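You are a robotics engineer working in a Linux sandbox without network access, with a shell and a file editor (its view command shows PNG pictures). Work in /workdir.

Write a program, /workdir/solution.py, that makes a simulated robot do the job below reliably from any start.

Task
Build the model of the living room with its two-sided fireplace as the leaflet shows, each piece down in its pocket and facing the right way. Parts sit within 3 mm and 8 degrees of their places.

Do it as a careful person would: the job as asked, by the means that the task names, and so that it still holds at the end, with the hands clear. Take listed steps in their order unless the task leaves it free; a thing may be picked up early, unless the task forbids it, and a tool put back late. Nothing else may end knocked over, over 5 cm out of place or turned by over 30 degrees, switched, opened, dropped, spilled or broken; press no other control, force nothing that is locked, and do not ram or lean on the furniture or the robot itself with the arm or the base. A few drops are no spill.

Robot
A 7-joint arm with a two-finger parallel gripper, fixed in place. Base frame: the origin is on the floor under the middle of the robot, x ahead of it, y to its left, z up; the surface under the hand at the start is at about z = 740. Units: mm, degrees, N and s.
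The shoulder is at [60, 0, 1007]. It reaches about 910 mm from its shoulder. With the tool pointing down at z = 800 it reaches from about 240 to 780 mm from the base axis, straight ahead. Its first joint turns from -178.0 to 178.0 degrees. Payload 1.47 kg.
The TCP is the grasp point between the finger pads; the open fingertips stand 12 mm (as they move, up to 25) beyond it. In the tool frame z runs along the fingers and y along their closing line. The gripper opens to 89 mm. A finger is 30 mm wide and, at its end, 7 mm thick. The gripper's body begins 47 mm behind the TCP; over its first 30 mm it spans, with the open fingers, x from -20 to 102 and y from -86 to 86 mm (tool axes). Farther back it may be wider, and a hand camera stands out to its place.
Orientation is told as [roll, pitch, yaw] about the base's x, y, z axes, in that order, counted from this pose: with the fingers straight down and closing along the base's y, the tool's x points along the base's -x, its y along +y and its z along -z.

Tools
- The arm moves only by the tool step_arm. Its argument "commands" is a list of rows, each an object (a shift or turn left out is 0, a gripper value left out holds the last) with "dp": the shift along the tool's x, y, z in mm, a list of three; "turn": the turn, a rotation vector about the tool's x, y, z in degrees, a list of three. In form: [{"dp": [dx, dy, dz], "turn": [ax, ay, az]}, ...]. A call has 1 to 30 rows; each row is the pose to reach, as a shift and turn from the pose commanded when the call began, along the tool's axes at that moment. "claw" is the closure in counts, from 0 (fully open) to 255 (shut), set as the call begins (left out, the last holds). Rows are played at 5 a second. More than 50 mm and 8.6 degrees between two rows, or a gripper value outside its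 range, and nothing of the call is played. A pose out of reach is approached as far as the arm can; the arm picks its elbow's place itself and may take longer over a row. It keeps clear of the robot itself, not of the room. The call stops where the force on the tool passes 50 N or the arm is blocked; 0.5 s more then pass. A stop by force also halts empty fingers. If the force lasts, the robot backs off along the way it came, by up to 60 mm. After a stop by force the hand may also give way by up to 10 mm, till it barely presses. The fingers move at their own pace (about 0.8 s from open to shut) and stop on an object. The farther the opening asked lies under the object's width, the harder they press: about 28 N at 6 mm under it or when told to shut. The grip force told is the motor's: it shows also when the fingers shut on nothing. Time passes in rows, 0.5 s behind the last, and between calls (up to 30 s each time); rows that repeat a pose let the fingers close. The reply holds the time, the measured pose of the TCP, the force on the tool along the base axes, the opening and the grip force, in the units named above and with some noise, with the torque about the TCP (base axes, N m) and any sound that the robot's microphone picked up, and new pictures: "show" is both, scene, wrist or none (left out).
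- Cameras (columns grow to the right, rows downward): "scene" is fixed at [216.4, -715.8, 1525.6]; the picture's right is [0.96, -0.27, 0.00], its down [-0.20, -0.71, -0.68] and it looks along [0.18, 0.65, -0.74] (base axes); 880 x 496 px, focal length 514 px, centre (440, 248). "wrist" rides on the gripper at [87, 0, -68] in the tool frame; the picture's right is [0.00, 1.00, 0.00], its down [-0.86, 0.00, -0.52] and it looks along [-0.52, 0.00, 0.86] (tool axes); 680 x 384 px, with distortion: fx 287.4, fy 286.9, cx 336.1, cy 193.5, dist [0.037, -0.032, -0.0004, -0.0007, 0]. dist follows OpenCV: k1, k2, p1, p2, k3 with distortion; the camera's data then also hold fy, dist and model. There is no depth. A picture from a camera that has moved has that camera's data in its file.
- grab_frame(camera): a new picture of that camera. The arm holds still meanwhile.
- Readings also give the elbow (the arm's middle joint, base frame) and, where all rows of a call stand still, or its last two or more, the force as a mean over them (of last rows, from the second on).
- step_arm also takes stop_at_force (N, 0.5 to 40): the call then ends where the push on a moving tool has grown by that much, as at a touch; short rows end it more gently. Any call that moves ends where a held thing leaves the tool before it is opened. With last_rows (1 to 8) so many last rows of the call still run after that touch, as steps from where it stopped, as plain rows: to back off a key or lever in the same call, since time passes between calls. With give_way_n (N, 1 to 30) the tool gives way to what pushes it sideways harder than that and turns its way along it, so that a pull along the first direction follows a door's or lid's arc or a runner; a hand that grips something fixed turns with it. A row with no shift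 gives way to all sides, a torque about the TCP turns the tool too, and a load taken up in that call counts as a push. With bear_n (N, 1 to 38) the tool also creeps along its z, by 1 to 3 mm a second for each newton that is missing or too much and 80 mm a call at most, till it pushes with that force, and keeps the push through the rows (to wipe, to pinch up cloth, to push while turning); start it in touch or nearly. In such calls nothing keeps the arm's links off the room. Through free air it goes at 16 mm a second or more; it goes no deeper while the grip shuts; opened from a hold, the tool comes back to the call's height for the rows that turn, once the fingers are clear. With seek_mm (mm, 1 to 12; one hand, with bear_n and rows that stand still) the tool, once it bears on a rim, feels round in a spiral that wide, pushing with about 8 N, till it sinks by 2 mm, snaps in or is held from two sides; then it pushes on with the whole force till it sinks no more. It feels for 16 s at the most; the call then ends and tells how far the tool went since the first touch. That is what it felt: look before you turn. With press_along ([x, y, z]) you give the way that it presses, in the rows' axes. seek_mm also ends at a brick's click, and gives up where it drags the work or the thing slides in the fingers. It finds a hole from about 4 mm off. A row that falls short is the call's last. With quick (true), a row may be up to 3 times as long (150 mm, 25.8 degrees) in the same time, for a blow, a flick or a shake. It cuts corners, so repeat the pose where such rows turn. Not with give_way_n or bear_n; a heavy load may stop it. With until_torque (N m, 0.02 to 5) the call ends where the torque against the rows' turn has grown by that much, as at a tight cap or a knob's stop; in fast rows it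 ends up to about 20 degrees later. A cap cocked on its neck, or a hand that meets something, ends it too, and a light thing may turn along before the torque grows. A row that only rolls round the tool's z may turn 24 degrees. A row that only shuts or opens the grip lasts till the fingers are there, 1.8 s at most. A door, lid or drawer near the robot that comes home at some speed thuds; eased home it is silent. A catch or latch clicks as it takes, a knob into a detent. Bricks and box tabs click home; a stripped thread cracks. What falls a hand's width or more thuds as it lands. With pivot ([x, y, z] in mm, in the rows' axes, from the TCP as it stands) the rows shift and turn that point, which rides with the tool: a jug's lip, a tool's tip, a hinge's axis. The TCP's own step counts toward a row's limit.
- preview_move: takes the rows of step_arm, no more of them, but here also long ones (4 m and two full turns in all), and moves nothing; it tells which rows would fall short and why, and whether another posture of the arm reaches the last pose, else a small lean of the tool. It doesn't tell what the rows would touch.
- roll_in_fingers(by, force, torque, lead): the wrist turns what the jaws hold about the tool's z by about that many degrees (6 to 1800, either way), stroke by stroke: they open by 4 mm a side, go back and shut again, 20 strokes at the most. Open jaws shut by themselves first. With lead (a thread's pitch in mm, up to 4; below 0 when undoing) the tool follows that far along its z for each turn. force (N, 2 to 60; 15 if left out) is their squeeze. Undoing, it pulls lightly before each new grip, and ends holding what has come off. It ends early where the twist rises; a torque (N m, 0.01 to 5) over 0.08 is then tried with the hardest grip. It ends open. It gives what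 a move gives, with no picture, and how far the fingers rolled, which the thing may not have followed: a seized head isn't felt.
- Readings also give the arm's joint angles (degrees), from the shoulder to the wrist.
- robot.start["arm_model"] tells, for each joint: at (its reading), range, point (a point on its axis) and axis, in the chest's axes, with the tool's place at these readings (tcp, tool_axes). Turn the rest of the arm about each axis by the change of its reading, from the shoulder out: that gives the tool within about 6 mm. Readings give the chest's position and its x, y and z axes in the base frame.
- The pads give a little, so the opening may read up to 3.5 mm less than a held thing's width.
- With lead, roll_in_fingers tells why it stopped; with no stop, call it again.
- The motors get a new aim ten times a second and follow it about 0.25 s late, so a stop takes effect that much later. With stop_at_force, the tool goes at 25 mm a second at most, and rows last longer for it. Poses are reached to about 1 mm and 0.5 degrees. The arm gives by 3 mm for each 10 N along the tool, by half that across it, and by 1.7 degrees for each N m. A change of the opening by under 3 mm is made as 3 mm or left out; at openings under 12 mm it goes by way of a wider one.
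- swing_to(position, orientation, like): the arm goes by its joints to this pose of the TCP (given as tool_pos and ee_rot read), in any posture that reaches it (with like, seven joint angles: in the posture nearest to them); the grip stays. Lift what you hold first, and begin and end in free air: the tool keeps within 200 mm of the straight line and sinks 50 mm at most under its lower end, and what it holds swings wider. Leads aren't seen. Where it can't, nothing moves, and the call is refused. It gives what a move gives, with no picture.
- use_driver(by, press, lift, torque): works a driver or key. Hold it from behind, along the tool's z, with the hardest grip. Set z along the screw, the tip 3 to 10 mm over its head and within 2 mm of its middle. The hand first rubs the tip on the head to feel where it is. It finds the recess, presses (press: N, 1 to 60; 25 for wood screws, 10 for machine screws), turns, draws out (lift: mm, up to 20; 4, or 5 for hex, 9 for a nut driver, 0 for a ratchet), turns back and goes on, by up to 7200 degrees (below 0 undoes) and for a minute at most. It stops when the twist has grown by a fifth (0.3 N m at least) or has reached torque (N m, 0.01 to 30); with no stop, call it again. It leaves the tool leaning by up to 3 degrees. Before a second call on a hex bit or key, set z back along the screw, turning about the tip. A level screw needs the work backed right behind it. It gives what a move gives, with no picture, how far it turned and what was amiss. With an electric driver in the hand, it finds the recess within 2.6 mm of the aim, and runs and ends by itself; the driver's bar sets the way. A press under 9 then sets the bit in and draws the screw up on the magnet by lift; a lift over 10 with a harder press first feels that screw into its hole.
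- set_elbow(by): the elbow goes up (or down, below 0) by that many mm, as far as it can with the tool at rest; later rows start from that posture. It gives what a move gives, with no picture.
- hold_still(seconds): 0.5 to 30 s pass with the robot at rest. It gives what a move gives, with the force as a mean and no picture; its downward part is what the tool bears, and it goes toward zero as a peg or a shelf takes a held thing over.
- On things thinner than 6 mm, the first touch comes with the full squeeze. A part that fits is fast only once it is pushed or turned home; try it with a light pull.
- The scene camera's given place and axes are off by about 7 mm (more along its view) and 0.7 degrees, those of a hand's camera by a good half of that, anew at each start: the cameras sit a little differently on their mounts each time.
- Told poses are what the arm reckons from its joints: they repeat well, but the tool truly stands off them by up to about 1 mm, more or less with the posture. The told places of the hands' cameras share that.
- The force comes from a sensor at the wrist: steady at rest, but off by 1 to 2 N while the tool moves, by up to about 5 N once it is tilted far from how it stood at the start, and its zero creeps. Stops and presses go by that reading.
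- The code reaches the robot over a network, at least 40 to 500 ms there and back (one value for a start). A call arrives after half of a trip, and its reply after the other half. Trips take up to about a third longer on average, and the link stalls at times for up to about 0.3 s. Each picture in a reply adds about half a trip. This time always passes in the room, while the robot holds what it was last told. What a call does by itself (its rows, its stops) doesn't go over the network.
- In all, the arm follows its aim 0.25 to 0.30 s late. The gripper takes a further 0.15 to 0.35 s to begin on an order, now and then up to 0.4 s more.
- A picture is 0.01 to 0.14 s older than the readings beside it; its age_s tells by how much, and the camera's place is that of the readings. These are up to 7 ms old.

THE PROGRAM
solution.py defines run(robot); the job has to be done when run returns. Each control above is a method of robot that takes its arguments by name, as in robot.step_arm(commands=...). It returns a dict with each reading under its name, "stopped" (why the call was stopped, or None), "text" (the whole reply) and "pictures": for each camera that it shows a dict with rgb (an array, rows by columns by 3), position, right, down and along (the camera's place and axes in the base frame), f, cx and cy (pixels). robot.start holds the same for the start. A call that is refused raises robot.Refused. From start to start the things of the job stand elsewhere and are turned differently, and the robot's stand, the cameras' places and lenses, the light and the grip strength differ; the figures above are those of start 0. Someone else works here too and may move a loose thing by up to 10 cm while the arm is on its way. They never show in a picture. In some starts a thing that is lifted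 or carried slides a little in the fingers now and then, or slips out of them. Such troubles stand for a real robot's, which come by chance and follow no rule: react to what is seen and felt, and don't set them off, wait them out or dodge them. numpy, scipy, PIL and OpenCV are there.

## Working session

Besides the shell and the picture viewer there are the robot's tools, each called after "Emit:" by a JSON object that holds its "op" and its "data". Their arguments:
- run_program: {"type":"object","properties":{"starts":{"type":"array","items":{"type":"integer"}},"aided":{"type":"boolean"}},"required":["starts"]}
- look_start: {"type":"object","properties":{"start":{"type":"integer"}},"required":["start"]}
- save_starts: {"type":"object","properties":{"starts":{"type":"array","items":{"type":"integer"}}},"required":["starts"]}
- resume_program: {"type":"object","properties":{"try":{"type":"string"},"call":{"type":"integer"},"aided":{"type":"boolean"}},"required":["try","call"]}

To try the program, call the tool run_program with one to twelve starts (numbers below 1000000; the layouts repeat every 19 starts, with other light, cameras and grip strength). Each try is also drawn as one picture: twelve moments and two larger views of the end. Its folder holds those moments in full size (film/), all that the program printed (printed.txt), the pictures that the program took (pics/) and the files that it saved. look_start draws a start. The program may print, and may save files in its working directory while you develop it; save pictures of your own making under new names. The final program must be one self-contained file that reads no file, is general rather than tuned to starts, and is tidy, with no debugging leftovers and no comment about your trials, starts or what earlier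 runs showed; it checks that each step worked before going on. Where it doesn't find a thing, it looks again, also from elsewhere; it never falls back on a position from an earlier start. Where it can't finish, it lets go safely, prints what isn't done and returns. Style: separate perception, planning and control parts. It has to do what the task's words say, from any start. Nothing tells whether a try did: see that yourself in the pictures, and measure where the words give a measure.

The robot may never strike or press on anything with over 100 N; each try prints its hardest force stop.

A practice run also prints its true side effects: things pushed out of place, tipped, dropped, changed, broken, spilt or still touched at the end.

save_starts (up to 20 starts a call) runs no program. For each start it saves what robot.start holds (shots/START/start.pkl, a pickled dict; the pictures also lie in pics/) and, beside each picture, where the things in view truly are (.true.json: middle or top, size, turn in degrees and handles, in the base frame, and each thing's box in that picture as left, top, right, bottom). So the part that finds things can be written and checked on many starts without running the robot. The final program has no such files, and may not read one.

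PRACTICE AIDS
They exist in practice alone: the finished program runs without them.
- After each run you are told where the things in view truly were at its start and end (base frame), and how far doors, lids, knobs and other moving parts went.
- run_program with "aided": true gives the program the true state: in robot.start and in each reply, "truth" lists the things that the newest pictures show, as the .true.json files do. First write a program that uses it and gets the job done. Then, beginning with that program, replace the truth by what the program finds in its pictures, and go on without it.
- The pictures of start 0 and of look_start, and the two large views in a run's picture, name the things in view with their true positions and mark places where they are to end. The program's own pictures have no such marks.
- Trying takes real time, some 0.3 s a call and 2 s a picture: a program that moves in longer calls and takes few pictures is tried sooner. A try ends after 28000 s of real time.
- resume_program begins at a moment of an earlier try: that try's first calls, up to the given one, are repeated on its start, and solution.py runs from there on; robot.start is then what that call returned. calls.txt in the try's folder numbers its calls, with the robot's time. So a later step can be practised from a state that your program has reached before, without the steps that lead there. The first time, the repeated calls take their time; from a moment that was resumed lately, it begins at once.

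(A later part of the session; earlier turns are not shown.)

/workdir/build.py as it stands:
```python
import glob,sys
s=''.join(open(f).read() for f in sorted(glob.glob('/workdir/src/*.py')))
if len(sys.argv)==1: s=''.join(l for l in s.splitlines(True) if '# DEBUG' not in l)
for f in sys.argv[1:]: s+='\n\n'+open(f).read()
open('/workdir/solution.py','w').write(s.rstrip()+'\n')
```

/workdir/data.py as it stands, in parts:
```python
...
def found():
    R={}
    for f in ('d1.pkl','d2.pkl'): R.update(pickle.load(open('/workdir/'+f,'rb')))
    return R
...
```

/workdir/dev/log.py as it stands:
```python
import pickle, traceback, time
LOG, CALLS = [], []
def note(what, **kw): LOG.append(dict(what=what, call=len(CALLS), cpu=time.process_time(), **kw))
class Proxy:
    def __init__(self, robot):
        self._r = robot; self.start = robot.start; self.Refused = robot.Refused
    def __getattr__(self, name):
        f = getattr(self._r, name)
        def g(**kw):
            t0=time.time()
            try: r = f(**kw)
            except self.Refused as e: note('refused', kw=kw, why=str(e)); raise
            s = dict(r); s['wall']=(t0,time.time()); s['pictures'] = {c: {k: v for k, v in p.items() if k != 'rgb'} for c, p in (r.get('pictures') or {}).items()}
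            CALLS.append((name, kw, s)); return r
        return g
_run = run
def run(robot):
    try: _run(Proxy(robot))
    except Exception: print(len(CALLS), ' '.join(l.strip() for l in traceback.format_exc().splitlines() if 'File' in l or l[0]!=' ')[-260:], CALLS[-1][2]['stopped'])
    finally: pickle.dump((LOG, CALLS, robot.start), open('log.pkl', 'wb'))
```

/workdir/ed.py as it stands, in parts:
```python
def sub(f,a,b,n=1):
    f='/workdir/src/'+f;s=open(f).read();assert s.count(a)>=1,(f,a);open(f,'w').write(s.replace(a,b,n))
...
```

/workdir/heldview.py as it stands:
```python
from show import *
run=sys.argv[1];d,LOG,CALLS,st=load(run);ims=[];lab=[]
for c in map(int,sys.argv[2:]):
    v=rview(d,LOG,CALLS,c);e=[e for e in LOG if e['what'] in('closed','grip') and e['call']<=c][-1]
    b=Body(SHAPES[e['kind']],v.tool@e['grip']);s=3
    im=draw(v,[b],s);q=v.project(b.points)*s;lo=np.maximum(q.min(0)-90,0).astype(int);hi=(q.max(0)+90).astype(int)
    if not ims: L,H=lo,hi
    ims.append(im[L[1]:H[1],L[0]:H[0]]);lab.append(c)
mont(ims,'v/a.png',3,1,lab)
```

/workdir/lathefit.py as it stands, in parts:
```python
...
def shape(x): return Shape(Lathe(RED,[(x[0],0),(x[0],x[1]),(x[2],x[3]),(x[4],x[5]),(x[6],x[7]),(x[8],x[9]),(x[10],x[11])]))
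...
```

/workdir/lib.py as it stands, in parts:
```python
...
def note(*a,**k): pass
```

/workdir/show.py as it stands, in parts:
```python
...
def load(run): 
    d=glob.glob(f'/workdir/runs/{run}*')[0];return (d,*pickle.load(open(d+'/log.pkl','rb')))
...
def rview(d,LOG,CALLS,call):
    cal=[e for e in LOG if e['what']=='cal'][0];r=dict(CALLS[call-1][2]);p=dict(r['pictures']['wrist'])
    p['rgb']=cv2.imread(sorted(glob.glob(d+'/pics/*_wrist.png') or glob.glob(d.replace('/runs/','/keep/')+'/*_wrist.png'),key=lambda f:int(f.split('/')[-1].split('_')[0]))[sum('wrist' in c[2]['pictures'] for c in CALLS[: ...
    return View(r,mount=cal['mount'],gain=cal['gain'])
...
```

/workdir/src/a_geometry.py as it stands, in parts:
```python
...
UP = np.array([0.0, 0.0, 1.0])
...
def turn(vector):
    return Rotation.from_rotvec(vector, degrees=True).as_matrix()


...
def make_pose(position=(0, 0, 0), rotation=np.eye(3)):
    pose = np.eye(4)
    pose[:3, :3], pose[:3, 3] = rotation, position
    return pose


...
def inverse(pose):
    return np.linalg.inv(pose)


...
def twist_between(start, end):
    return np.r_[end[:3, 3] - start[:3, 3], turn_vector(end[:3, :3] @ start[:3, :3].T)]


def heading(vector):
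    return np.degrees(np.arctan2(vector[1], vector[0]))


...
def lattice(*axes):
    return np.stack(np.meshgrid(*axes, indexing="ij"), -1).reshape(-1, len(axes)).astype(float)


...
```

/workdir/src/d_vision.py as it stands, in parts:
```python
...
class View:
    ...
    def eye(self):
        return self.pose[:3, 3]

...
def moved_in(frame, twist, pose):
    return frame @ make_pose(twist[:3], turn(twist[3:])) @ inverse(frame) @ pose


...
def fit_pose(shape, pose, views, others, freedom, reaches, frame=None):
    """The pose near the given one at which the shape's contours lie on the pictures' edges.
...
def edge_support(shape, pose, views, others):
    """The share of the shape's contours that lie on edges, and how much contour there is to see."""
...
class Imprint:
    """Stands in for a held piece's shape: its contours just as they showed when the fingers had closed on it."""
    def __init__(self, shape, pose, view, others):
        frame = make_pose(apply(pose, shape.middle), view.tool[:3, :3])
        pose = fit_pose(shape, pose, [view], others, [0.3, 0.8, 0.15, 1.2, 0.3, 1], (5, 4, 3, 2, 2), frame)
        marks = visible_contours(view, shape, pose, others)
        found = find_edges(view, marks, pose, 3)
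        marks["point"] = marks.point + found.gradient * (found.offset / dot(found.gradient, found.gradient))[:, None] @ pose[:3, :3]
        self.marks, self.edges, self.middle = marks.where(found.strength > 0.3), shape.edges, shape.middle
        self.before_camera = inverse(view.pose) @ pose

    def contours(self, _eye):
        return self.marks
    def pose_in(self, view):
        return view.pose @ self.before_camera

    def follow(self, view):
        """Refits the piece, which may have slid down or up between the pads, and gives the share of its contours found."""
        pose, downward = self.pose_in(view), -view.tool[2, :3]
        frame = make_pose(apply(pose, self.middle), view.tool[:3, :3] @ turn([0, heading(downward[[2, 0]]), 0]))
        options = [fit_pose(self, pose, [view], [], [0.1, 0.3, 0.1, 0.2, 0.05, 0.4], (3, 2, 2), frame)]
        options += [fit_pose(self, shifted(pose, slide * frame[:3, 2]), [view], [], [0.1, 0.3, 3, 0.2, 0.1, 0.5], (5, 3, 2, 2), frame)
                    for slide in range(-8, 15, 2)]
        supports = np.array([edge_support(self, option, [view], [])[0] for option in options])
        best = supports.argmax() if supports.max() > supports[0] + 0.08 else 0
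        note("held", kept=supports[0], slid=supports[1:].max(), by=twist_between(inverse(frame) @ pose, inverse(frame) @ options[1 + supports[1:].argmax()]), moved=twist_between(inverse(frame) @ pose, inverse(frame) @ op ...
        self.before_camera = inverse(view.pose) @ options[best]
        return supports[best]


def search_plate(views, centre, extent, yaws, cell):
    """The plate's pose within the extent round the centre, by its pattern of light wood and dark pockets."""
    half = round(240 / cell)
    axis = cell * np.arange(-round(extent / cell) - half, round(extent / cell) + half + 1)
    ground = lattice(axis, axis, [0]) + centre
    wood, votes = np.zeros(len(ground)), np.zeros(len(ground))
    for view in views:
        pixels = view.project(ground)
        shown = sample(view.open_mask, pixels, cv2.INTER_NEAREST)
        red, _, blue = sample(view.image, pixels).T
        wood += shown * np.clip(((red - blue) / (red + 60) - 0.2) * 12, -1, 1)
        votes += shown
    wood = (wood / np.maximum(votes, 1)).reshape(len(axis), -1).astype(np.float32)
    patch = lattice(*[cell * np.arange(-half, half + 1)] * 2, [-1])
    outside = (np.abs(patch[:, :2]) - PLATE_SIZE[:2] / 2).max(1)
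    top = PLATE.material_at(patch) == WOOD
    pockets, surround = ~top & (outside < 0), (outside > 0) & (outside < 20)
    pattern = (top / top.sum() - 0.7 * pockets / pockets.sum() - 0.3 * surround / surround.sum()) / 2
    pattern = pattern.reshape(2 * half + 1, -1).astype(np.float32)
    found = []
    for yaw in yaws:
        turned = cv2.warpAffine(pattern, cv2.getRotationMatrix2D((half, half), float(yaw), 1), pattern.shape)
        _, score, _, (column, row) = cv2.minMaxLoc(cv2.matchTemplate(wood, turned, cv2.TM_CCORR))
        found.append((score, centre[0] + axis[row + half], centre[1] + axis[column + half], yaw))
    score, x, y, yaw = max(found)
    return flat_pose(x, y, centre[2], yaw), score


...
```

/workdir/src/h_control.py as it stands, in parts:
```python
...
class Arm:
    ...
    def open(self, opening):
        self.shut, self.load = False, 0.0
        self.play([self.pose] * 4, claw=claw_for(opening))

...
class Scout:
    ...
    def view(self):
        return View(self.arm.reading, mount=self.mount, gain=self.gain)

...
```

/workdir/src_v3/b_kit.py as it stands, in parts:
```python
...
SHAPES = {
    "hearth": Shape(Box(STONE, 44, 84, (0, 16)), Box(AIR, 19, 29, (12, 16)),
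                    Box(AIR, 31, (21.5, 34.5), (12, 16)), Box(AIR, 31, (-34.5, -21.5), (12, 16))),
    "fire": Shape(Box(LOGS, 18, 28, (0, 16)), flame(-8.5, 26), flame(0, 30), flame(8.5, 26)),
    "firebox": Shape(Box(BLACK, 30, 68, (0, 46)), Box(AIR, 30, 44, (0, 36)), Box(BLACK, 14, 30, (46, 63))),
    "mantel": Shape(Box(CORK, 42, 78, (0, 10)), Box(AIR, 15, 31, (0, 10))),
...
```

View /workdir/v/a.png

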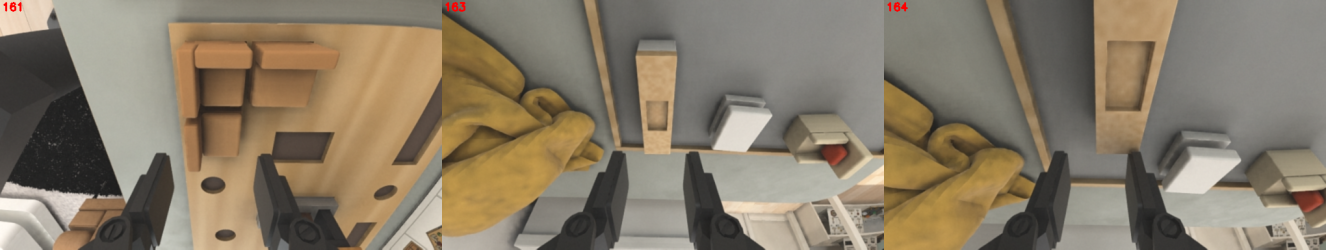

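```bash
cd /workdir && export OMP_NUM_THREADS=1 OPENBLAS_NUM_THREADS=1; cp -r src src_v4; cat ed.py; python3 - <<'E'
from ed import *
s=open('src/d_vision.py').read()
a=s.index('    def follow(self, view):'); b=s.index('def search_plate')
new='''    def follow(self, view):
        """Refits the piece, which may have slid and tipped between the pads, and gives the share of its contours found."""
        pose, downward = self.pose_in(view), -view.tool[2, :3]
        frame = view.tool @ make_pose(10 * UP, turn([0, heading(downward[[2, 0]]), 0]))
        # Unmoved, slid, or slid and tipped: the moves to start from, their freedom, and by how much they have to fit better.
        cases = [(np.zeros((1, 6)), [0.1, 0.3, 0.1, 0.2, 0.05, 0.4], 0),
                 (lattice([0], [0], range(-8, 15, 2), [0], [0], [0]), [0.1, 0.3, 3, 0.2, 0.1, 0.5], 0.08),
                 (lattice([0], [0], range(-6, 13, 3), [0], (-6, 0, 6), [0]), [1.5, 0.3, 3, 4 if self.round else 0.2, 3, 0.5], 0.17)]
        options = [(fit_pose(self, moved_in(frame, move, pose), [view], [], freedom, (5, 3, 2, 2)[not handicap:], frame), handicap)
                   for moves, freedom, handicap in cases for move in moves]
        best, _ = max(options, key=lambda option: edge_support(self, option[0], [view], [])[0] - option[1])
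        S = [edge_support(self, o, [view], [])[0] for o, _ in options]  # DEBUG
        note("held", kept=S[0], slid=max(S[1:13]), tipped=max(S[13:]), by=twist_between(np.eye(4), inverse(frame) @ best @ inverse(pose) @ frame))  # DEBUG
        self.before_camera = inverse(view.pose) @ best
        return edge_support(self, best, [view], [])[0]


'''
s=s[:a]+new+s[b:]
s=s.replace("""        self.before_camera = inverse(view.pose) @ pose

    def contours""","""        self.before_camera, self.round = inverse(view.pose) @ pose, not shape.folds

    def contours""")
open('src/d_vision.py','w').write(s)
E
cat lib.py; cat > slides3.py <<'E'
from show import *
import lib,time
N=[]
Imprint.follow.__globals__['note']=lambda w,**k:N.append(k)
n=0;T=0
for f in sorted(glob.glob('runs/0*/log.pkl')):
    run=f.split('/')[1]
    if run<sys.argv[1] or not (glob.glob(f'keep/{run}') or glob.glob(f'runs/{run}/pics')): continue
    d,LOG,CALLS,st=load(run);I=None
    for e in LOG:
        if e['what']=='closed': c=e;I=Imprint(SHAPES[c['kind']],c['seen'],rview(d,LOG,CALLS,c['call']),[])
        if e['what']=='held' and I:
            v=rview(d,LOG,CALLS,e['call']);t=time.time();s=I.follow(v);T+=time.time()-t;k=N[-1];n+=1
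            if np.abs(k['by']).max()>.7: print(run[:3],run[9:],e['call'],c['kind'],f"{k['kept']:.2f} {k['slid']:.2f} {k['tipped']:.2f}",k['by'].round(1),'old',e['moved'][2].round(1) if 'moved' in e else '',flush=True)
print(n,T/n)
E
python3 slides3.py 022
```

```text
def sub(f,a,b,n=1):
    f='/workdir/src/'+f;s=open(f).read();assert s.count(a)>=1,(f,a);open(f,'w').write(s.replace(a,b,n))
def between(f,a,b,new):
    f='/workdir/src/'+f;s=open(f).read();i=s.index(a);j=s.index(b,i) if b else len(s);open(f,'w').write(s[:i]+new+s[j:])
import glob,sys,types
_m=sys.modules[__name__]
for _f in sorted(glob.glob('/workdir/src/*.py')): exec(compile(open(_f).read(),_f,'exec'),globals())
import pickle,json,time
from mont import mont
np.set_printoptions(precision=2,suppress=True,linewidth=170)
def note(*a,**k): pass
022 103 180 television 0.48 0.64 0.66 [ 0.  -0.   4.6  0.  -0.   0. ] old 4.6
022 103 255 ottoman 0.07 0.81 0.81 [-0.  -0.  -2.4  0.  -0.   0. ] old -2.4
022 103 267 pedestal 0.16 0.76 0.78 [-0.  0. -5. -0.  0.  0.] old -0.0
023 108 62 firebox 0.20 0.79 0.81 [-0.   0.   4.3  0.  -0.   0. ] old 4.3
023 108 108 corner 0.30 0.74 0.80 [-0.  -0.   2.  -0.  -0.   0.1] old 2.0
023 113 223 armchair 0.35 0.76 0.82 [-0.  -0.   4.7  0.  -0.  -0.1] old 4.8
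023 113 302 window 0.68 0.96 0.97 [-0.  -0.   6.9 -0.2 -0.   0. ] old 7.1
023 114 77 firebox 0.47 0.68 0.70 [-0.   0.1  4.3 -0.1 -0.   0.2] old 4.4
023 114 277 ottoman 0.07 0.76 0.76 [-0.  -0.  -1.7 -0.  -0.  -0. ] old -1.7
023 118 86 chimney 0.37 0.87 0.87 [ 0.  -0.1  3.4 -0.  -0.   0.1] old 3.4
023 118 140 seat 0.36 0.76 0.83 [-0.   0.1  6.2  0.   0.  -0. ] old 6.2
024 115 77 firebox 0.65 0.69 0.85 [-0.2  0.  -0.2 -0.   1.9  0. ] old -0.0
024 115 78 firebox 0.62 0.71 0.92 [ 0.4 -0.   0.1 -0.  -1.9 -0. ] old 0.0
025 206 105 chimney 0.50 0.79 0.80 [-0. -0.  5.  0.  0.  0.] old 5.0
025 206 147 seat 0.35 0.65 0.79 [ 1.   0.1  3.7 -0.1 -3.8 -0.1] old 3.6
025 206 232 television 0.43 0.66 0.67 [-0.  -0.   3.2  0.  -0.   0. ] old 3.2
025 207 150 seat 0.36 0.85 0.86 [-0.   0.2  4.8  0.  -0.   0.1] old 4.8
025 207 163 media unit 0.44 0.93 0.93 [-0.   0.1  1.5 -0.  -0.   0. ] old 1.4
025 207 379 vase 0.18 0.78 0.78 [ 0.  -0.   3.7 -0.   0.  -0. ] old 3.7
025 207 405 lamp 0.50 0.84 0.85 [-0.  -0.1  1.4  0.1 -0.   0. ] old 1.4
025 208 290 plant 0.19 0.44 0.84 [ 0.1  0.4 -1.2  4.8 -0.  -0. ] old -1.1
025 208 338 plant 0.63 0.63 0.82 [ 0.2  0.1 -0.3  0.9 -1.6 -0. ] old -0.0
025 209 270 armchair 0.67 0.68 0.85 [ 0.5 -0.  -0.4 -0.  -3.5 -0. ] old 0.0
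025 210 225 armchair 0.34 0.85 0.85 [ 0.   0.   3.6 -0.   0.   0.1] old 3.6
1383 0.17539150820033583
```

```bash
cd /workdir && export OMP_NUM_THREADS=1 OPENBLAS_NUM_THREADS=1; python3 - <<'E'
from ed import *
sub('d_vision.py',"(5, 3, 2, 2)[not handicap:], frame)","(5, 3, 2, 2), frame)")
E
python3 slides3.py 022 | cut -c1-120; sed -i "s/if w=='held' and (e\['slid'\]>e\['kept'\]+.08 or e\['kept'\]<.5): out.append(.*/if w=='held' and np.abs(e['by']).max()>.8 and 'tipped' in e: out.append(f\"SLID({c} {e['kept']:.2f}>{e['slid']:.2f}>{e['tipped']:.2f} {e['by'][[0,2,3,4]].round(1)})\")/" brief.py; grep -n "held" brief.py
```

```text
022 103 180 television 0.48 0.64 0.66 [ 0.  -0.   4.6  0.  -0.   0. ] old 4.6
022 103 255 ottoman 0.07 0.81 0.81 [-0.  -0.  -2.4  0.  -0.   0. ] old -2.4
022 103 267 pedestal 0.16 0.76 0.78 [-0.  0. -5. -0.  0.  0.] old -0.0
023 108 62 firebox 0.20 0.79 0.81 [-0.   0.   4.3  0.  -0.   0. ] old 4.3
023 108 108 corner 0.30 0.74 0.80 [-0.  -0.   2.  -0.  -0.   0.1] old 2.0
023 113 223 armchair 0.35 0.76 0.82 [-0.  -0.   4.7  0.  -0.  -0.1] old 4.8
023 113 302 window 0.68 0.96 0.97 [-0.  -0.   6.9 -0.2 -0.   0. ] old 7.1
023 114 77 firebox 0.48 0.68 0.70 [-0.   0.1  4.3 -0.1 -0.   0.2] old 4.4
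023 114 277 ottoman 0.07 0.76 0.76 [-0.  -0.  -1.7 -0.  -0.  -0. ] old -1.7
023 118 86 chimney 0.37 0.87 0.87 [ 0.  -0.1  3.4 -0.  -0.   0.1] old 3.4
023 118 140 seat 0.36 0.76 0.83 [-0.   0.1  6.2  0.   0.  -0. ] old 6.2
024 115 77 firebox 0.65 0.69 0.85 [-0.2  0.  -0.2 -0.   1.9  0. ] old -0.0
024 115 78 firebox 0.62 0.71 0.92 [ 0.4 -0.   0.1 -0.  -1.9 -0. ] old 0.0
025 206 105 chimney 0.50 0.79 0.80 [-0. -0.  5.  0.  0.  0.] old 5.0
025 206 147 seat 0.34 0.65 0.79 [ 1.   0.1  3.7 -0.1 -3.8 -0.1] old 3.6
025 206 232 television 0.43 0.66 0.67 [-0.  -0.   3.2  0.  -0.   0. ] old 3.2
025 207 150 seat 0.36 0.85 0.86 [-0.   0.2  4.8  0.  -0.   0.1] old 4.8
025 207 163 media unit 0.44 0.93 0.93 [-0.   0.1  1.5 -0.  -0.   0. ] old 1.4
025 207 379 vase 0.17 0.78 0.78 [ 0.  -0.   3.7 -0.   0.  -0. ] old 3.7
025 207 405 lamp 0.50 0.84 0.85 [-0.  -0.1  1.4  0.1 -0.   0. ] old 1.4
025 208 290 plant 0.19 0.44 0.84 [ 0.1  0.4 -1.2  4.8 -0.  -0. ] old -1.1
025 208 338 plant 0.63 0.63 0.82 [ 0.2  0.1 -0.3  0.9 -1.6 -0. ] old -0.0
025 209 270 armchair 0.67 0.68 0.85 [ 0.5 -0.  -0.4 -0.  -3.5 -0. ] old 0.0
025 210 225 armchair 0.34 0.85 0.85 [ 0.   0.   3.6 -0.   0.   0.1] old 3.6
1383 0.16166845043758854
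13:        if w=='held' and np.abs(e['by']).max()>.8 and 'tipped' in e: out.append(f"SLID({c} {e['kept']:.2f}>{e['slid']:.2f}>{e['tipped']:.2f} {e['by'][[0,2,3,4]].round(1)})")
```

```bash
cd /workdir && cat src/e_finding.py
```

```text
# ======================================================================================
# Perception: finding the trays and the pieces
# ======================================================================================

CELL, LAYER, LEVELS = 2.5, 3.0, 40
PATCH, BORDER = 110, 24  # in cells: half the side of the ground that is searched at a time, and of the largest piece
DOUBTFUL = 0.23  # the credit below which a piece is not taken to be there


def colour_codes(colours):
    return (np.clip(colours, 0, 255).astype(np.int32) >> 2) @ np.array([4096, 64, 1], np.int32)


@cache
def likeness(material, darkest):
    """For each colour code, how well it passes for the material: in shade, in full light or with a sheen."""
    colours, best = lattice(*[np.arange(2, 256, 4)] * 3), np.inf
    sheens = (0, 12, 24) if material in (RED, LEAF, GREEN, BRASS, NAVY, SHADE) else (0, 8)
    for paint, sheen in itertools.product(np.array(PAINTS[material], float), sheens):
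        shade = np.clip((colours - sheen) @ paint / (paint @ paint), darkest, 1.15)
        error = np.linalg.norm(colours - sheen - shade[:, None] * paint, axis=1)
        best = np.minimum(best, error / (4 + 0.035 * shade * paint.max()))
    return robust_weights(best, 2.0).astype(np.float32)


def colour_support(shape, pose, views, others):
    """How well the colours seen on the shape's faces fit their materials."""
    skin, scores, weights = shape.skin, [0.0], [1e-6]
    points, normals = apply(pose, skin.point), skin.normal @ pose[:3, :3].T
    for view in views:
        facing = dot(normals, unit(view.eye - points))
        seen = facing > 0.25
        seen[seen] = view.shows(points[seen] + 0.3 * normals[seen], [Body(shape, pose), *others])
        codes = colour_codes(sample(view.image, view.project(points[seen])))
        for material in set(skin.material[seen]):
            these = skin.material[seen] == material
            scores.extend(likeness(material, 0.42)[codes[these]])
            weights.extend((facing * skin.area)[seen][these])
    return np.average(scores, weights=weights)


@cache
def top_view(shape, index):
    """The shape in one of its rests from above: places and materials of its top, of its surroundings, and its level edges."""
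    rest, step = shape.rests[index], np.clip(shape.radius / 7, 3.5, 6)
    eye, turned = apply(inverse(rest), 5000 * UP), rest[:3, :3].T
    top = shape.skin.where((shape.skin.normal @ turned)[:, 2] > 0.5)
    top = Samples(point=apply(rest, top.point), material=top.material).where(~shape.hides(top.point + 0.3 * top.normal, eye))
    edges = shape.contours(eye)
    edges.update(point=apply(rest, edges.point), along=edges.along @ turned, outward=edges.outward @ turned)
    edges = edges.where((np.abs(edges.along[:, 2]) < 0.5) & (edges.bend > -10))
    beside = Samples(point=edges.point + 5 * unit(edges.outward * [1, 1, 0]), material=edges.materials.max(1))
    beside = beside.where(cKDTree(top.point[:, :2]).query(beside.point[:, :2])[0] > 4.5)
    return [part.where(thinned(part.point, size * step)) for part, size in ((top, 1.2), (beside, 1.5), (edges, 1))]


@cache
def all_round(shape):
    """A few samples from all over the shape: of its skin and of its sharp edges."""
    return [part.where(scattered(part.point, 48)) for part in (shape.skin, shape.edges.where(shape.edges.bend > 40))]


def doubled(along):
    """The cosine and sine of twice the heading of these directions, shortened for those that aren't level."""
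    x, y = along[..., 0], along[..., 1]
    return np.stack([x * x - y * y, 2 * x * y], -1).astype(np.float32)


def distinct(shape, options, count):
    """The best of the (score, pose) options that differ from each other."""
    chosen = []
    for score, pose in sorted(options, key=itemgetter(0), reverse=True):
        if len(chosen) < count and not any(alike(shape, pose, other, 12, 25) for _, other in chosen):
            chosen.append((score, pose))
    return chosen


def novelty(view, image, known):
    """For each pixel, from 0 to 1, how little its colour is accounted for by the known bodies there; 0 beside them all."""
    codes, covered = colour_codes(image), np.zeros((len(PAINTS) + 1, *view.size[::-1] // 4 + 1), np.uint8)
    for body in known:
        skin = body.shape.skin
        points = apply(body.pose, skin.point)
        pixels = view.project(points)
        shown = view.frames(pixels, 0) & (dot(skin.normal @ body.pose[:3, :3].T, view.eye - points) > 0)
        columns, rows = pixels[shown].astype(int).T // 4
        covered[skin.material[shown], rows, columns] = 1
    covered = ndimage.maximum_filter(covered, (1, 3, 3))
    covered[AIR] = ~covered.any(0)
    covered[LAMINATE] &= 1 - ndimage.minimum_filter(np.delete(covered, LAMINATE, 0).max(0), 5)
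    explained = np.zeros(codes.shape, np.float32)
    for material in np.flatnonzero(covered.any((1, 2))):
        region = cv2.resize(covered[material], view.size, interpolation=cv2.INTER_NEAREST)
        explained = np.maximum(explained, region if material == AIR else region * likeness(material, 0.45)[codes])
    return cv2.dilate(1 - cv2.dilate(np.minimum(1.5 * explained, 1), np.ones((5, 5))), np.ones((11, 11)))


class Evidence:
    """The colours and level edges on which several views agree, in layers above a patch of ground."""

    def __init__(self, views, frame, ground, known):
        self.views, self.frame = views, frame
        self.ground = apply(frame, lattice(*[CELL * np.arange(-PATCH, PATCH + 1)] * 2, [0])).reshape(2 * PATCH + 1, -1, 3)
        self.ground[..., 2] = ground(self.ground)
        self.images = [cv2.GaussianBlur(view.image, (0, 0), 0.5 * CELL * view.scale_at(frame[:3, 3]).clip(0.5, 2)) for view in views]
        self.weights = [0.5 + 0.5 * novelty(view, image, known) if known else np.ones_like(image[..., 0])
                        for view, image in zip(views, self.images)]

    def layer(self, level, tables):
        """For each table of likenesses the share of the views that show such a colour, and the edges' doubled directions."""
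        codes, shown, weights, edges = [], [], [], []
        for view, image, weight in zip(self.views, self.images, self.weights):
            pixels = view.project(self.ground + UP * level * LAYER)
            colours = sample(image, pixels)
            shades = np.log(colours + 15)
            shades = 3 * shades - 2 * shades.mean(-1, keepdims=True)
            dx, dy = (cv2.Sobel(shades, -1, *order, scale=0.125) for order in ((0, 1), (1, 0)))
            xx, yy, xy = dot(dx, dx), dot(dy, dy), dot(dx, dy)
            edges.append(np.array([yy - xx, -2 * xy]) / (xx + yy + 0.006))
            codes.append(colour_codes(colours))
            shown.append(cv2.erode(sample(view.open_mask, pixels, cv2.INTER_NEAREST), np.ones((3, 3))))
            weights.append(sample(weight, pixels))
        shares = np.multiply(shown, weights) / np.maximum(np.sum(shown, 0), len(shown) / 2).astype(np.float32)
        return [(table.take(codes) * shares).sum(0) for table in tables], (shares[:, None] * edges).sum(0)


def levels_of(part):
    return np.rint(part.point[:, 2] / LAYER).astype(int)


class RestingSearch(Evidence):
    """Tries a shape at every place and turn on the ground: upright, or in all its rests."""

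    def __init__(self, views, frame, workplace, upright_only=False):
        super().__init__(views, frame, workplace.ground, () if upright_only else (workplace.top, *workplace.bodies()))
        self.tops = {shape: [top_view(shape, index) for index in range(1 if upright_only else len(shape.rests))]
                     for shape in map(SHAPES.get, workplace.missing())}
        tops, besides, edges = zip(*itertools.chain(*self.tops.values()))
        coloured, self.votes, self.edges = Samples.joined(tops + besides), {}, {}
        for level in {*levels_of(coloured), *levels_of(Samples.joined(edges))}:
            materials = set(coloured.material[levels_of(coloured) == level])
            votes, self.edges[level] = self.layer(level, [likeness(material, 0.6) for material in materials])
            self.votes[level] = dict(zip(materials, votes))

    def scores(self, top, beside, edges, yaw):
        size, rotation = 2 * (PATCH - BORDER) + 1, turn(UP * yaw)

        def windows(part):
            corners = np.clip(np.rint(part.point @ rotation[:2].T / CELL).astype(int) + BORDER, 0, 2 * BORDER)
            return [(level, np.s_[..., i:i + size, j:j + size]) for (i, j), level in zip(corners, levels_of(part))]

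        inside, outside = (sum(self.votes[level][material][window] for material, (level, window)
                               in zip(part.material, windows(part))) / max(part.count, 1) for part in (top, beside))
        outline = sum(np.tensordot(parts, self.edges[level][window], 1)
                      for parts, (level, window) in zip(doubled(edges.along @ rotation.T), windows(edges))) / edges.count
        return (np.maximum(outline, 0) + 0.5 * np.maximum(inside - outside, 0)) * (0.25 + inside)

    def guesses(self, shape, count):
        """The most promising poses of the shape, as (score, pose)."""
        options = []
        for rest, (top, beside, edges) in zip(shape.rests, self.tops[shape]):
            period = 360 if abs(rest[2, 2]) < 0.9 else 360 / shape.folds if shape.folds else 1
            for yaw in spread(0, period, np.degrees(4.5 / np.linalg.norm(edges.point[:, :2], axis=1).max())):
                scores = self.scores(top, beside, edges, yaw)
                peaks = np.flatnonzero(scores == cv2.dilate(scores, np.ones((9, 9))))
                for peak in peaks[np.argsort(-scores.flat[peaks])[:4]]:
                    place = self.ground[tuple(np.add(np.unravel_index(peak, scores.shape), BORDER))]
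                    options.append((scores.flat[peak], flat_pose(*place, yaw + heading(self.frame[:3, 0])) @ rest))
        return distinct(shape, options, count)


class TumbledSearch(Evidence):
    """Lets many poses of a shape, turned every which way, climb toward where they explain the views best."""

    def __init__(self, views, frame, workplace):
        super().__init__(views, frame, lambda _: frame[2, 3], (workplace.top, *workplace.bodies()))
        self.random, self.size = np.random.default_rng(0), (*self.ground.shape[:2], LEVELS)
        self.barred = np.repeat(~workplace.top.covers(self.ground), LEVELS)
        for body in workplace.bodies():
            self.barred[self.cells(apply(inverse(frame) @ body.pose, body.shape.filling))] = True

    def cells(self, points):
        cells = np.rint(points * np.float32([1 / CELL, 1 / CELL, 1 / LAYER])).astype(np.int32) + np.int32([PATCH, PATCH, 0])
        return np.ravel_multi_index(np.moveaxis(cells, -1, 0), self.size, mode="clip")

    def volumes(self, shape):
        """For each cell: the share of the views that show any of the shape's colours and each of them, and the edges."""
        tables = [likeness(material, 0.45) for material in np.unique(all_round(shape)[0].material)]
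        tables.insert(0, np.max(tables, 0))
        colours, lines = np.empty((len(tables), *self.size), np.float32), np.empty((*self.size, 2), np.float32)
        for level in range(LEVELS):
            colours[..., level], np.moveaxis(lines, -1, 0)[..., level] = self.layer(level, tables)
        colours = colours.reshape(len(tables), -1)
        colours[:, self.barred] = -0.5
        return colours, lines.reshape(-1, 2)

    def scores(self, shape, volumes, places, rotations):
        batches = np.array_split(np.arange(len(places)), len(places) // 2000 + 1)
        return np.concatenate([self.batch_scores(shape, *volumes, places[rows], rotations[rows]) for rows in batches])

    def batch_scores(self, shape, colours, lines, places, rotations):
        skin, edges = all_round(shape)
        places, rotations = places[:, None].astype(np.float32), rotations.transpose(0, 2, 1).astype(np.float32)
        points = (skin.point - skin.normal - shape.middle).astype(np.float32) @ rotations + places
        cells, upward = self.cells(points), np.maximum(rotations[..., 2] @ skin.normal.T, 1e-3)
        own = colours[np.unique(skin.material, return_inverse=True)[1] + 1, cells]
        inside = (np.where(points[..., 2] > -2, colours[0, cells], -0.5).mean(1) + np.average(own, 1, upward)) / 2
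        seen = lines[self.cells((edges.point - shape.middle).astype(np.float32) @ rotations + places)]
        along = doubled(edges.along.astype(np.float32) @ rotations)
        shown = np.clip(0.8 + rotations[..., 2] @ edges.outward.T, 0, 1)
        outline = dot(dot(seen, along), shown) / (dot(np.hypot(along[..., 0], along[..., 1]), shown) + 1)
        return (np.maximum(outline, 0) + 0.7 * inside) * np.maximum(inside, 0)

    def guesses(self, shape, count):
        """The most promising poses of the shape, as (score, pose)."""
        colours, lines = volumes = self.volumes(shape)
        reach, size = round(0.6 * shape.radius / CELL), self.size
        chance = ndimage.uniform_filter(colours[0].reshape(size), reach).clip(0) ** 4
        chance = (chance * ndimage.uniform_filter(dot(lines, lines).reshape(size), 3 * reach).clip(0)).ravel() + np.float64(1e-12)
        places = np.transpose(np.unravel_index(self.random.choice(chance.size, 30000, p=chance / chance.sum()), size))
        places, rotations = (places - [PATCH, PATCH, 0]) * [CELL, CELL, LAYER], Rotation.random(len(places), self.random).as_matrix()
        scores = self.scores(shape, volumes, places, rotations)
        for climbers, stride in zip((800, 600, 400, 300, 200, 150, 100, 60), (6, 5, 4, 3, 2.5, 2, 1.5, 1)):
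            best = np.argsort(-scores)[:climbers]
            steps = self.random.normal(0, stride, (climbers, 20, 6)) * np.linspace(0, 1, 20)[:, None] ** 0.5
            places = (places[best, None] + steps[..., :3]).reshape(-1, 3)
            rotations = turn(steps[..., 3:].reshape(-1, 3) * 90 / shape.radius) @ np.repeat(rotations[best], 20, 0)
            scores = self.scores(shape, volumes, places, rotations)
            best = scores.reshape(climbers, 20).argmax(1) + 20 * np.arange(climbers)
            places, rotations, scores = places[best], rotations[best], scores[best]
        poses = [self.frame @ make_pose(place - rotation @ shape.middle, rotation) for place, rotation in zip(places, rotations)]
        return distinct(shape, zip(scores, poses), count)


def nearest_twin(shape, pose, other):
    """Of the poses in which the shape looks just as in this one, the nearest to the other."""
    spin = spin_of(pose[:3, :3].T @ other[:3, :3])
    return pose @ flat_pose(0, 0, 0, spin - (wrap(spin, 360 / shape.folds) if shape.folds else 0))


def alike(shape, pose, other, distance, angle):
    turned = twist_between(nearest_twin(shape, pose, other), other)[3:]
    apart = apply(pose, shape.middle) - apply(other, shape.middle)
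    return np.linalg.norm(apart) < distance and np.linalg.norm(turned) < angle


def settle(shape, pose, views, others, ground):
    """The shape's pose by the views: flat on its ground if they allow that, else as they show it."""
    free = fit_pose(shape, pose, views, others, [5, 5, 3, 3, 3, 6], (3, 2, 2))
    rest = max(shape.rests, key=lambda rest: rest[2, :3] @ free[2, :3])
    middle, between = apply(free, shape.middle), free[:3, :3] @ rest[:3, :3].T
    flat = flat_pose(*middle[:2], ground(middle), spin_of(between)) @ rest
    gaps = apply(flat, shape.edges.point) - apply(free, shape.edges.point)
    if np.abs(gaps).max() > 5:
        return free
    flat = fit_pose(shape, flat, views, others, [2, 2, 0.08, 0.01, 0.01, 3], (2, 2))
    supports = [edge_support(shape, option, views, others)[0] for option in (flat, free)]
    level = gaps[:, 2].min() < 2.5 and np.ptp(gaps[:, 2]) < 1.5
    return free if supports[1] > supports[0] + 0.06 and not level else flat


def credit(body, views, others):
    """From 0 to 1, how well the views bear the body out."""
    support, amount = edge_support(body.shape, body.pose, views, others)
    return support * min(1, amount / 15) * colour_support(body.shape, body.pose, views, others)


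def refined(shape, pose, views, others):
    return fit_pose(shape, pose, views, others, [5, 5, 5, 8, 8, 8], (6, 5, 4, 3, 2, 2))


@cache
def look_alikes(shape):
    """The turns about its middle after which the shape fills much the same room."""
    group = Rotation.create_group("O" if shape.folds else "I").as_matrix()
    changes = [make_pose(shape.middle - rotation @ shape.middle, rotation) for rotation in group]
    options = [(np.mean(shape.material_at(apply(change, shape.filling)) != AIR), change) for change in changes]
    return [change for share, change in distinct(shape, options, len(options)) if share > 0.7]


def right_way_round(body, views, workplace):
    """The body or a look-alike of it, whichever accounts best for the edges; in doubt the more upright one."""
    shape, others = body.shape, workplace.bodies()

    def rated(pose):
        support, amount = edge_support(shape, pose, views, others)
        detail = np.sqrt(amount * sum(shape.contours(apply(inverse(pose), view.eye)).count for view in views))
        likely = (1 + 0.075 * pose[2, 2]) * (1 if workplace.has_room_for(Body(shape, pose)) else 0.5)
        return (support - 0.35) * detail * colour_support(shape, pose, views, others) ** 2 * likely, pose

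    options = distinct(shape, [rated(refined(shape, body.pose @ change, views, others)) for change in look_alikes(shape)], 4)
    options = [rated(settle(shape, pose, views, others, workplace.ground)) for _, pose in options]
    note("ways", kind=body.kind, options=options)  # DEBUG
    return Body(shape, max(options, key=itemgetter(0))[1], body.kind)


def suspects(search, workplace):
    """The search's best guesses at the missing pieces, as (score, body)."""
    return [(score, Body(SHAPES[kind], pose, kind)) for kind, count in Counter(workplace.missing()).items()
            for score, pose in search.guesses(SHAPES[kind], 4 + 2 * count) if score > 0.1]


def recognise(guesses, views, least_credit, workplace):
    """Adds those of the guesses that the views bear out to the loose pieces; True if there were any."""
    missing = workplace.missing()
    guesses = [(score, body) for score, body in guesses if not any(map(body.overlaps, workplace.pieces()))]
    bodies = [Body(body.shape, refined(body.shape, body.pose, views, workplace.bodies()), body.kind) for score, body in guesses
              if not any(better > 1.7 * score and body.overlaps(rival) for better, rival in guesses)]
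    rated = [(credit(body, views, workplace.bodies()), body) for body in bodies]
    for score, body in sorted(rated, key=itemgetter(0), reverse=True):
        if score > DOUBTFUL and body.kind in workplace.missing() and not any(map(body.overlaps, workplace.pieces())):
            body = right_way_round(body, views, workplace)
            note("candidate", kind=body.kind, pose=body.pose, first=score, credit=credit(body, views, workplace.bodies()), tumbled=least_credit(body) == 0.41, support=edge_support(body.shape, body.pose, views, workplace.bodies())[0], taken=workplace.has_room_for(body) and credit(body, views, workplace.bodies()) > least_credit(body))  # DEBUG
            if workplace.has_room_for(body) and credit(body, views, workplace.bodies()) > least_credit(body):
                workplace.loose.append(body)
    return workplace.missing() != missing


def find_tray(views, table, side):
    """The tray on one side of the plate, by the wood of its rim; None if there is none."""
    frame = table @ flat_pose(side * 320, 0, 0)
    ground = apply(frame, lattice(*[CELL * np.arange(-130, 131)] * 2, [TRAY.high[2]]))
    wood = np.mean([likeness(WOOD, 0.6)[colour_codes(sample(v.image, v.project(ground)))] for v in views], 0).reshape(261, -1)
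    wood = np.maximum(cv2.morphologyEx(wood, cv2.MORPH_TOPHAT, np.ones((7, 7))), 0)
    rim = (TRAY.material_at(lattice(*[CELL * np.arange(-85, 86)] * 2, [8])) == WOOD).reshape(171, -1).astype(np.float32)
    found = []
    for yaw in np.arange(-30, 30.1, 1):
        turned = cv2.warpAffine(rim / rim.sum(), cv2.getRotationMatrix2D((85, 85), yaw, 1), rim.shape)
        _, score, _, (column, row) = cv2.minMaxLoc(cv2.matchTemplate(wood, turned, cv2.TM_CCORR))
        found.append((score, CELL * (row - 45), CELL * (column - 45), yaw))
    score, x, y, yaw = max(found)
    pose = fit_pose(TRAY, frame @ flat_pose(x, y, 0, yaw), views, [], [5, 5, 0.01, 0.01, 0.01, 1], (3, 2, 2))
    return Body(TRAY, pose, "tray") if score > 0.2 else None


@dataclass
class Workplace:
    """What is known of the table: the plate, the trays, the loose pieces and those that are built in."""

    table: np.ndarray
    plate: Body
    trays: list = field(default_factory=list)
    loose: list = field(default_factory=list)
    built: dict = field(default_factory=dict)
    hemmed_in: Body = None  # the loose piece that others are being cleared away from

    def bodies(self, *without):
        return [body for body in (self.plate, *self.trays, *self.loose, *self.built.values()) if body not in without]

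    def pieces(self, *without):
        return self.bodies(self.plate, *self.trays, *without)

    def ground(self, points):
        in_tray = np.any([np.zeros(points.shape[:-1]), *(tray.covers(points) for tray in self.trays)], 0)
        return self.table[2, 3] + np.maximum(PLATE_SIZE[2] * self.plate.covers(points), TRAY_FLOOR * in_tray)

    @property
    def top(self):
        return Body(TABLE_TOP, self.table)

    def has_room_for(self, body):
        """Whether the body is over the table and reaches into nothing that is known."""
        return self.top.covers(body.middle) and not any(map(body.overlaps, (self.top, *self.bodies())))

    def support(self, step):
        return next((body for body in self.built.values() if body.kind == step.on), self.plate)

    def place(self, step):
        """The step's place on its support; it is turned as the plate is, whichever way round a symmetric support stands."""
        support = self.support(step)
        return nearest_twin(support.shape, support.pose, self.plate.pose) @ step.place

    def loosen(self, piece):
        """Counts the piece among the loose and free ones, also if it was built or hemmed in."""
        self.hemmed_in = None if piece is self.hemmed_in else self.hemmed_in
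        self.built = {step: body for step, body in self.built.items() if body is not piece}
        if piece not in self.loose:
            self.loose.append(piece)

    def move_plate(self, pose):
        """Takes the plate, with all that is built on it, to stand at the pose."""
        change = pose @ inverse(self.plate.pose)
        for body in (self.plate, *self.built.values()):
            body.pose = change @ body.pose

    def shows_gone(self, piece, views):
        """Whether the views show clearly that the piece is not where it is taken to be."""
        others = self.bodies(piece)
        seen = Body(piece.shape, fit_pose(piece.shape, piece.pose, views, others, [1, 1, 0.5, 0.5, 0.5, 1], (4, 3, 2)))
        amount = edge_support(seen.shape, seen.pose, views, others)[1]
        note("gone", kind=piece.kind, amount=amount, credit=credit(seen, views, others), support=edge_support(seen.shape, seen.pose, views, others)[0], at=piece.middle)  # DEBUG
        return amount > 20 and credit(seen, views, others) < DOUBTFUL

    def shows_unseated(self, step, views):
        """Whether the views show clearly that a built piece is not down in its place."""
        piece = self.built[step]
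        shape, others = piece.shape, self.bodies(piece)
        seated = fit_pose(shape, piece.pose, views, others, [0.5, 0.5, 0.03, 0.03, 0.03, 1], (3, 2, 2))
        free = fit_pose(shape, piece.pose, views, others, [2, 2, 2, 3, 3, 3], (7, 5, 4, 3, 2, 2))
        if_seated, if_free = (credit(Body(shape, pose), views, others) for pose in (seated, free))
        place = nearest_twin(shape, self.place(step), free)
        raised = (apply(free, shape.edges.point) - apply(place, shape.edges.point))[:, 2].max()
        displaced = if_free > if_seated + 0.05 and (raised > 2.5 or not alike(shape, free, place, 3, 7))
        note("seated", kind=piece.kind, amount=edge_support(shape, seated, views, others)[1], seated=if_seated, free=if_free, displaced=displaced, raised=raised, off=twist_between(place, free), views=len(views))  # DEBUG
        return edge_support(shape, seated, views, others)[1] > 30 and (displaced or if_seated < DOUBTFUL)

    def burdens(self, step):
        """The later steps whose pieces stand on or over this step's piece."""
        later = LEAFLET[LEAFLET.index(step) + 1:]
        return [other for other in later if other in self.built and self.built[other].stands_over(self.built[step])]

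    def review_plate(self, views):
        pose, pieces = self.plate.pose, self.pieces()
        options = [pose]
        if edge_support(PLATE, pose, views, pieces)[0] < 0.5:
            options.append(search_plate(views, pose[:3, 3], 120, heading(pose[:3, 0]) + np.arange(-30, 31), 2.5)[0])
        options = [fit_pose(PLATE, option, views, pieces, [3, 3, 0.05, 0.01, 0.01, 1], (5, 4, 3, 2, 2)) for option in options]
        self.move_plate(max(options, key=lambda option: edge_support(PLATE, option, views, pieces)[0]))

    def review(self, views, frame):
        """Refits what stands round the frame's origin, and forgets the pieces that have gone from there."""

        def near(body):
            return np.abs(apply(inverse(frame), body.middle)[:2]).max() < 175

        if near(self.plate):
            self.review_plate(views)
        for step in reversed(LEAFLET):
            if step in self.built and near(self.built[step]) and not self.burdens(step) and self.shows_unseated(step, views):
                self.loosen(self.built[step])
        for piece in list(filter(near, self.loose)):
            piece.pose = settle(piece.shape, piece.pose, views, self.bodies(piece), self.ground)
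            note("review", kind=piece.kind, credit=credit(piece, views, self.bodies(piece)))  # DEBUG
            if credit(piece, views, self.bodies(piece)) < 0.35:
                self.loose.remove(piece)

    def search(self, patches):
        """Looks for the missing pieces in the views of some patches: first for plain upright ones, then for any."""
        for views, frame in patches:
            if self.missing():
                guesses = suspects(RestingSearch(views, frame, self, upright_only=True), self)
                recognise(guesses, views, lambda body: 0.5 if upright(body.pose) else 1, self)
        for views, frame in patches:
            fruitful = True
            while fruitful and self.missing():
                guesses = suspects(RestingSearch(views, frame, self), self) + suspects(TumbledSearch(views, frame, self), self)
                fruitful = recognise(guesses, views, lambda _: 0.41, self)

    def missing(self):
        """The kinds of the pieces whose whereabouts are unknown."""
        kinds = [step.kind for step in LEAFLET]
        for body in self.pieces():
            kinds.remove(body.kind)
        return kinds
```

```bash
cd /workdir && python3 build.py dev/log.py
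```

```text
(no output)
```

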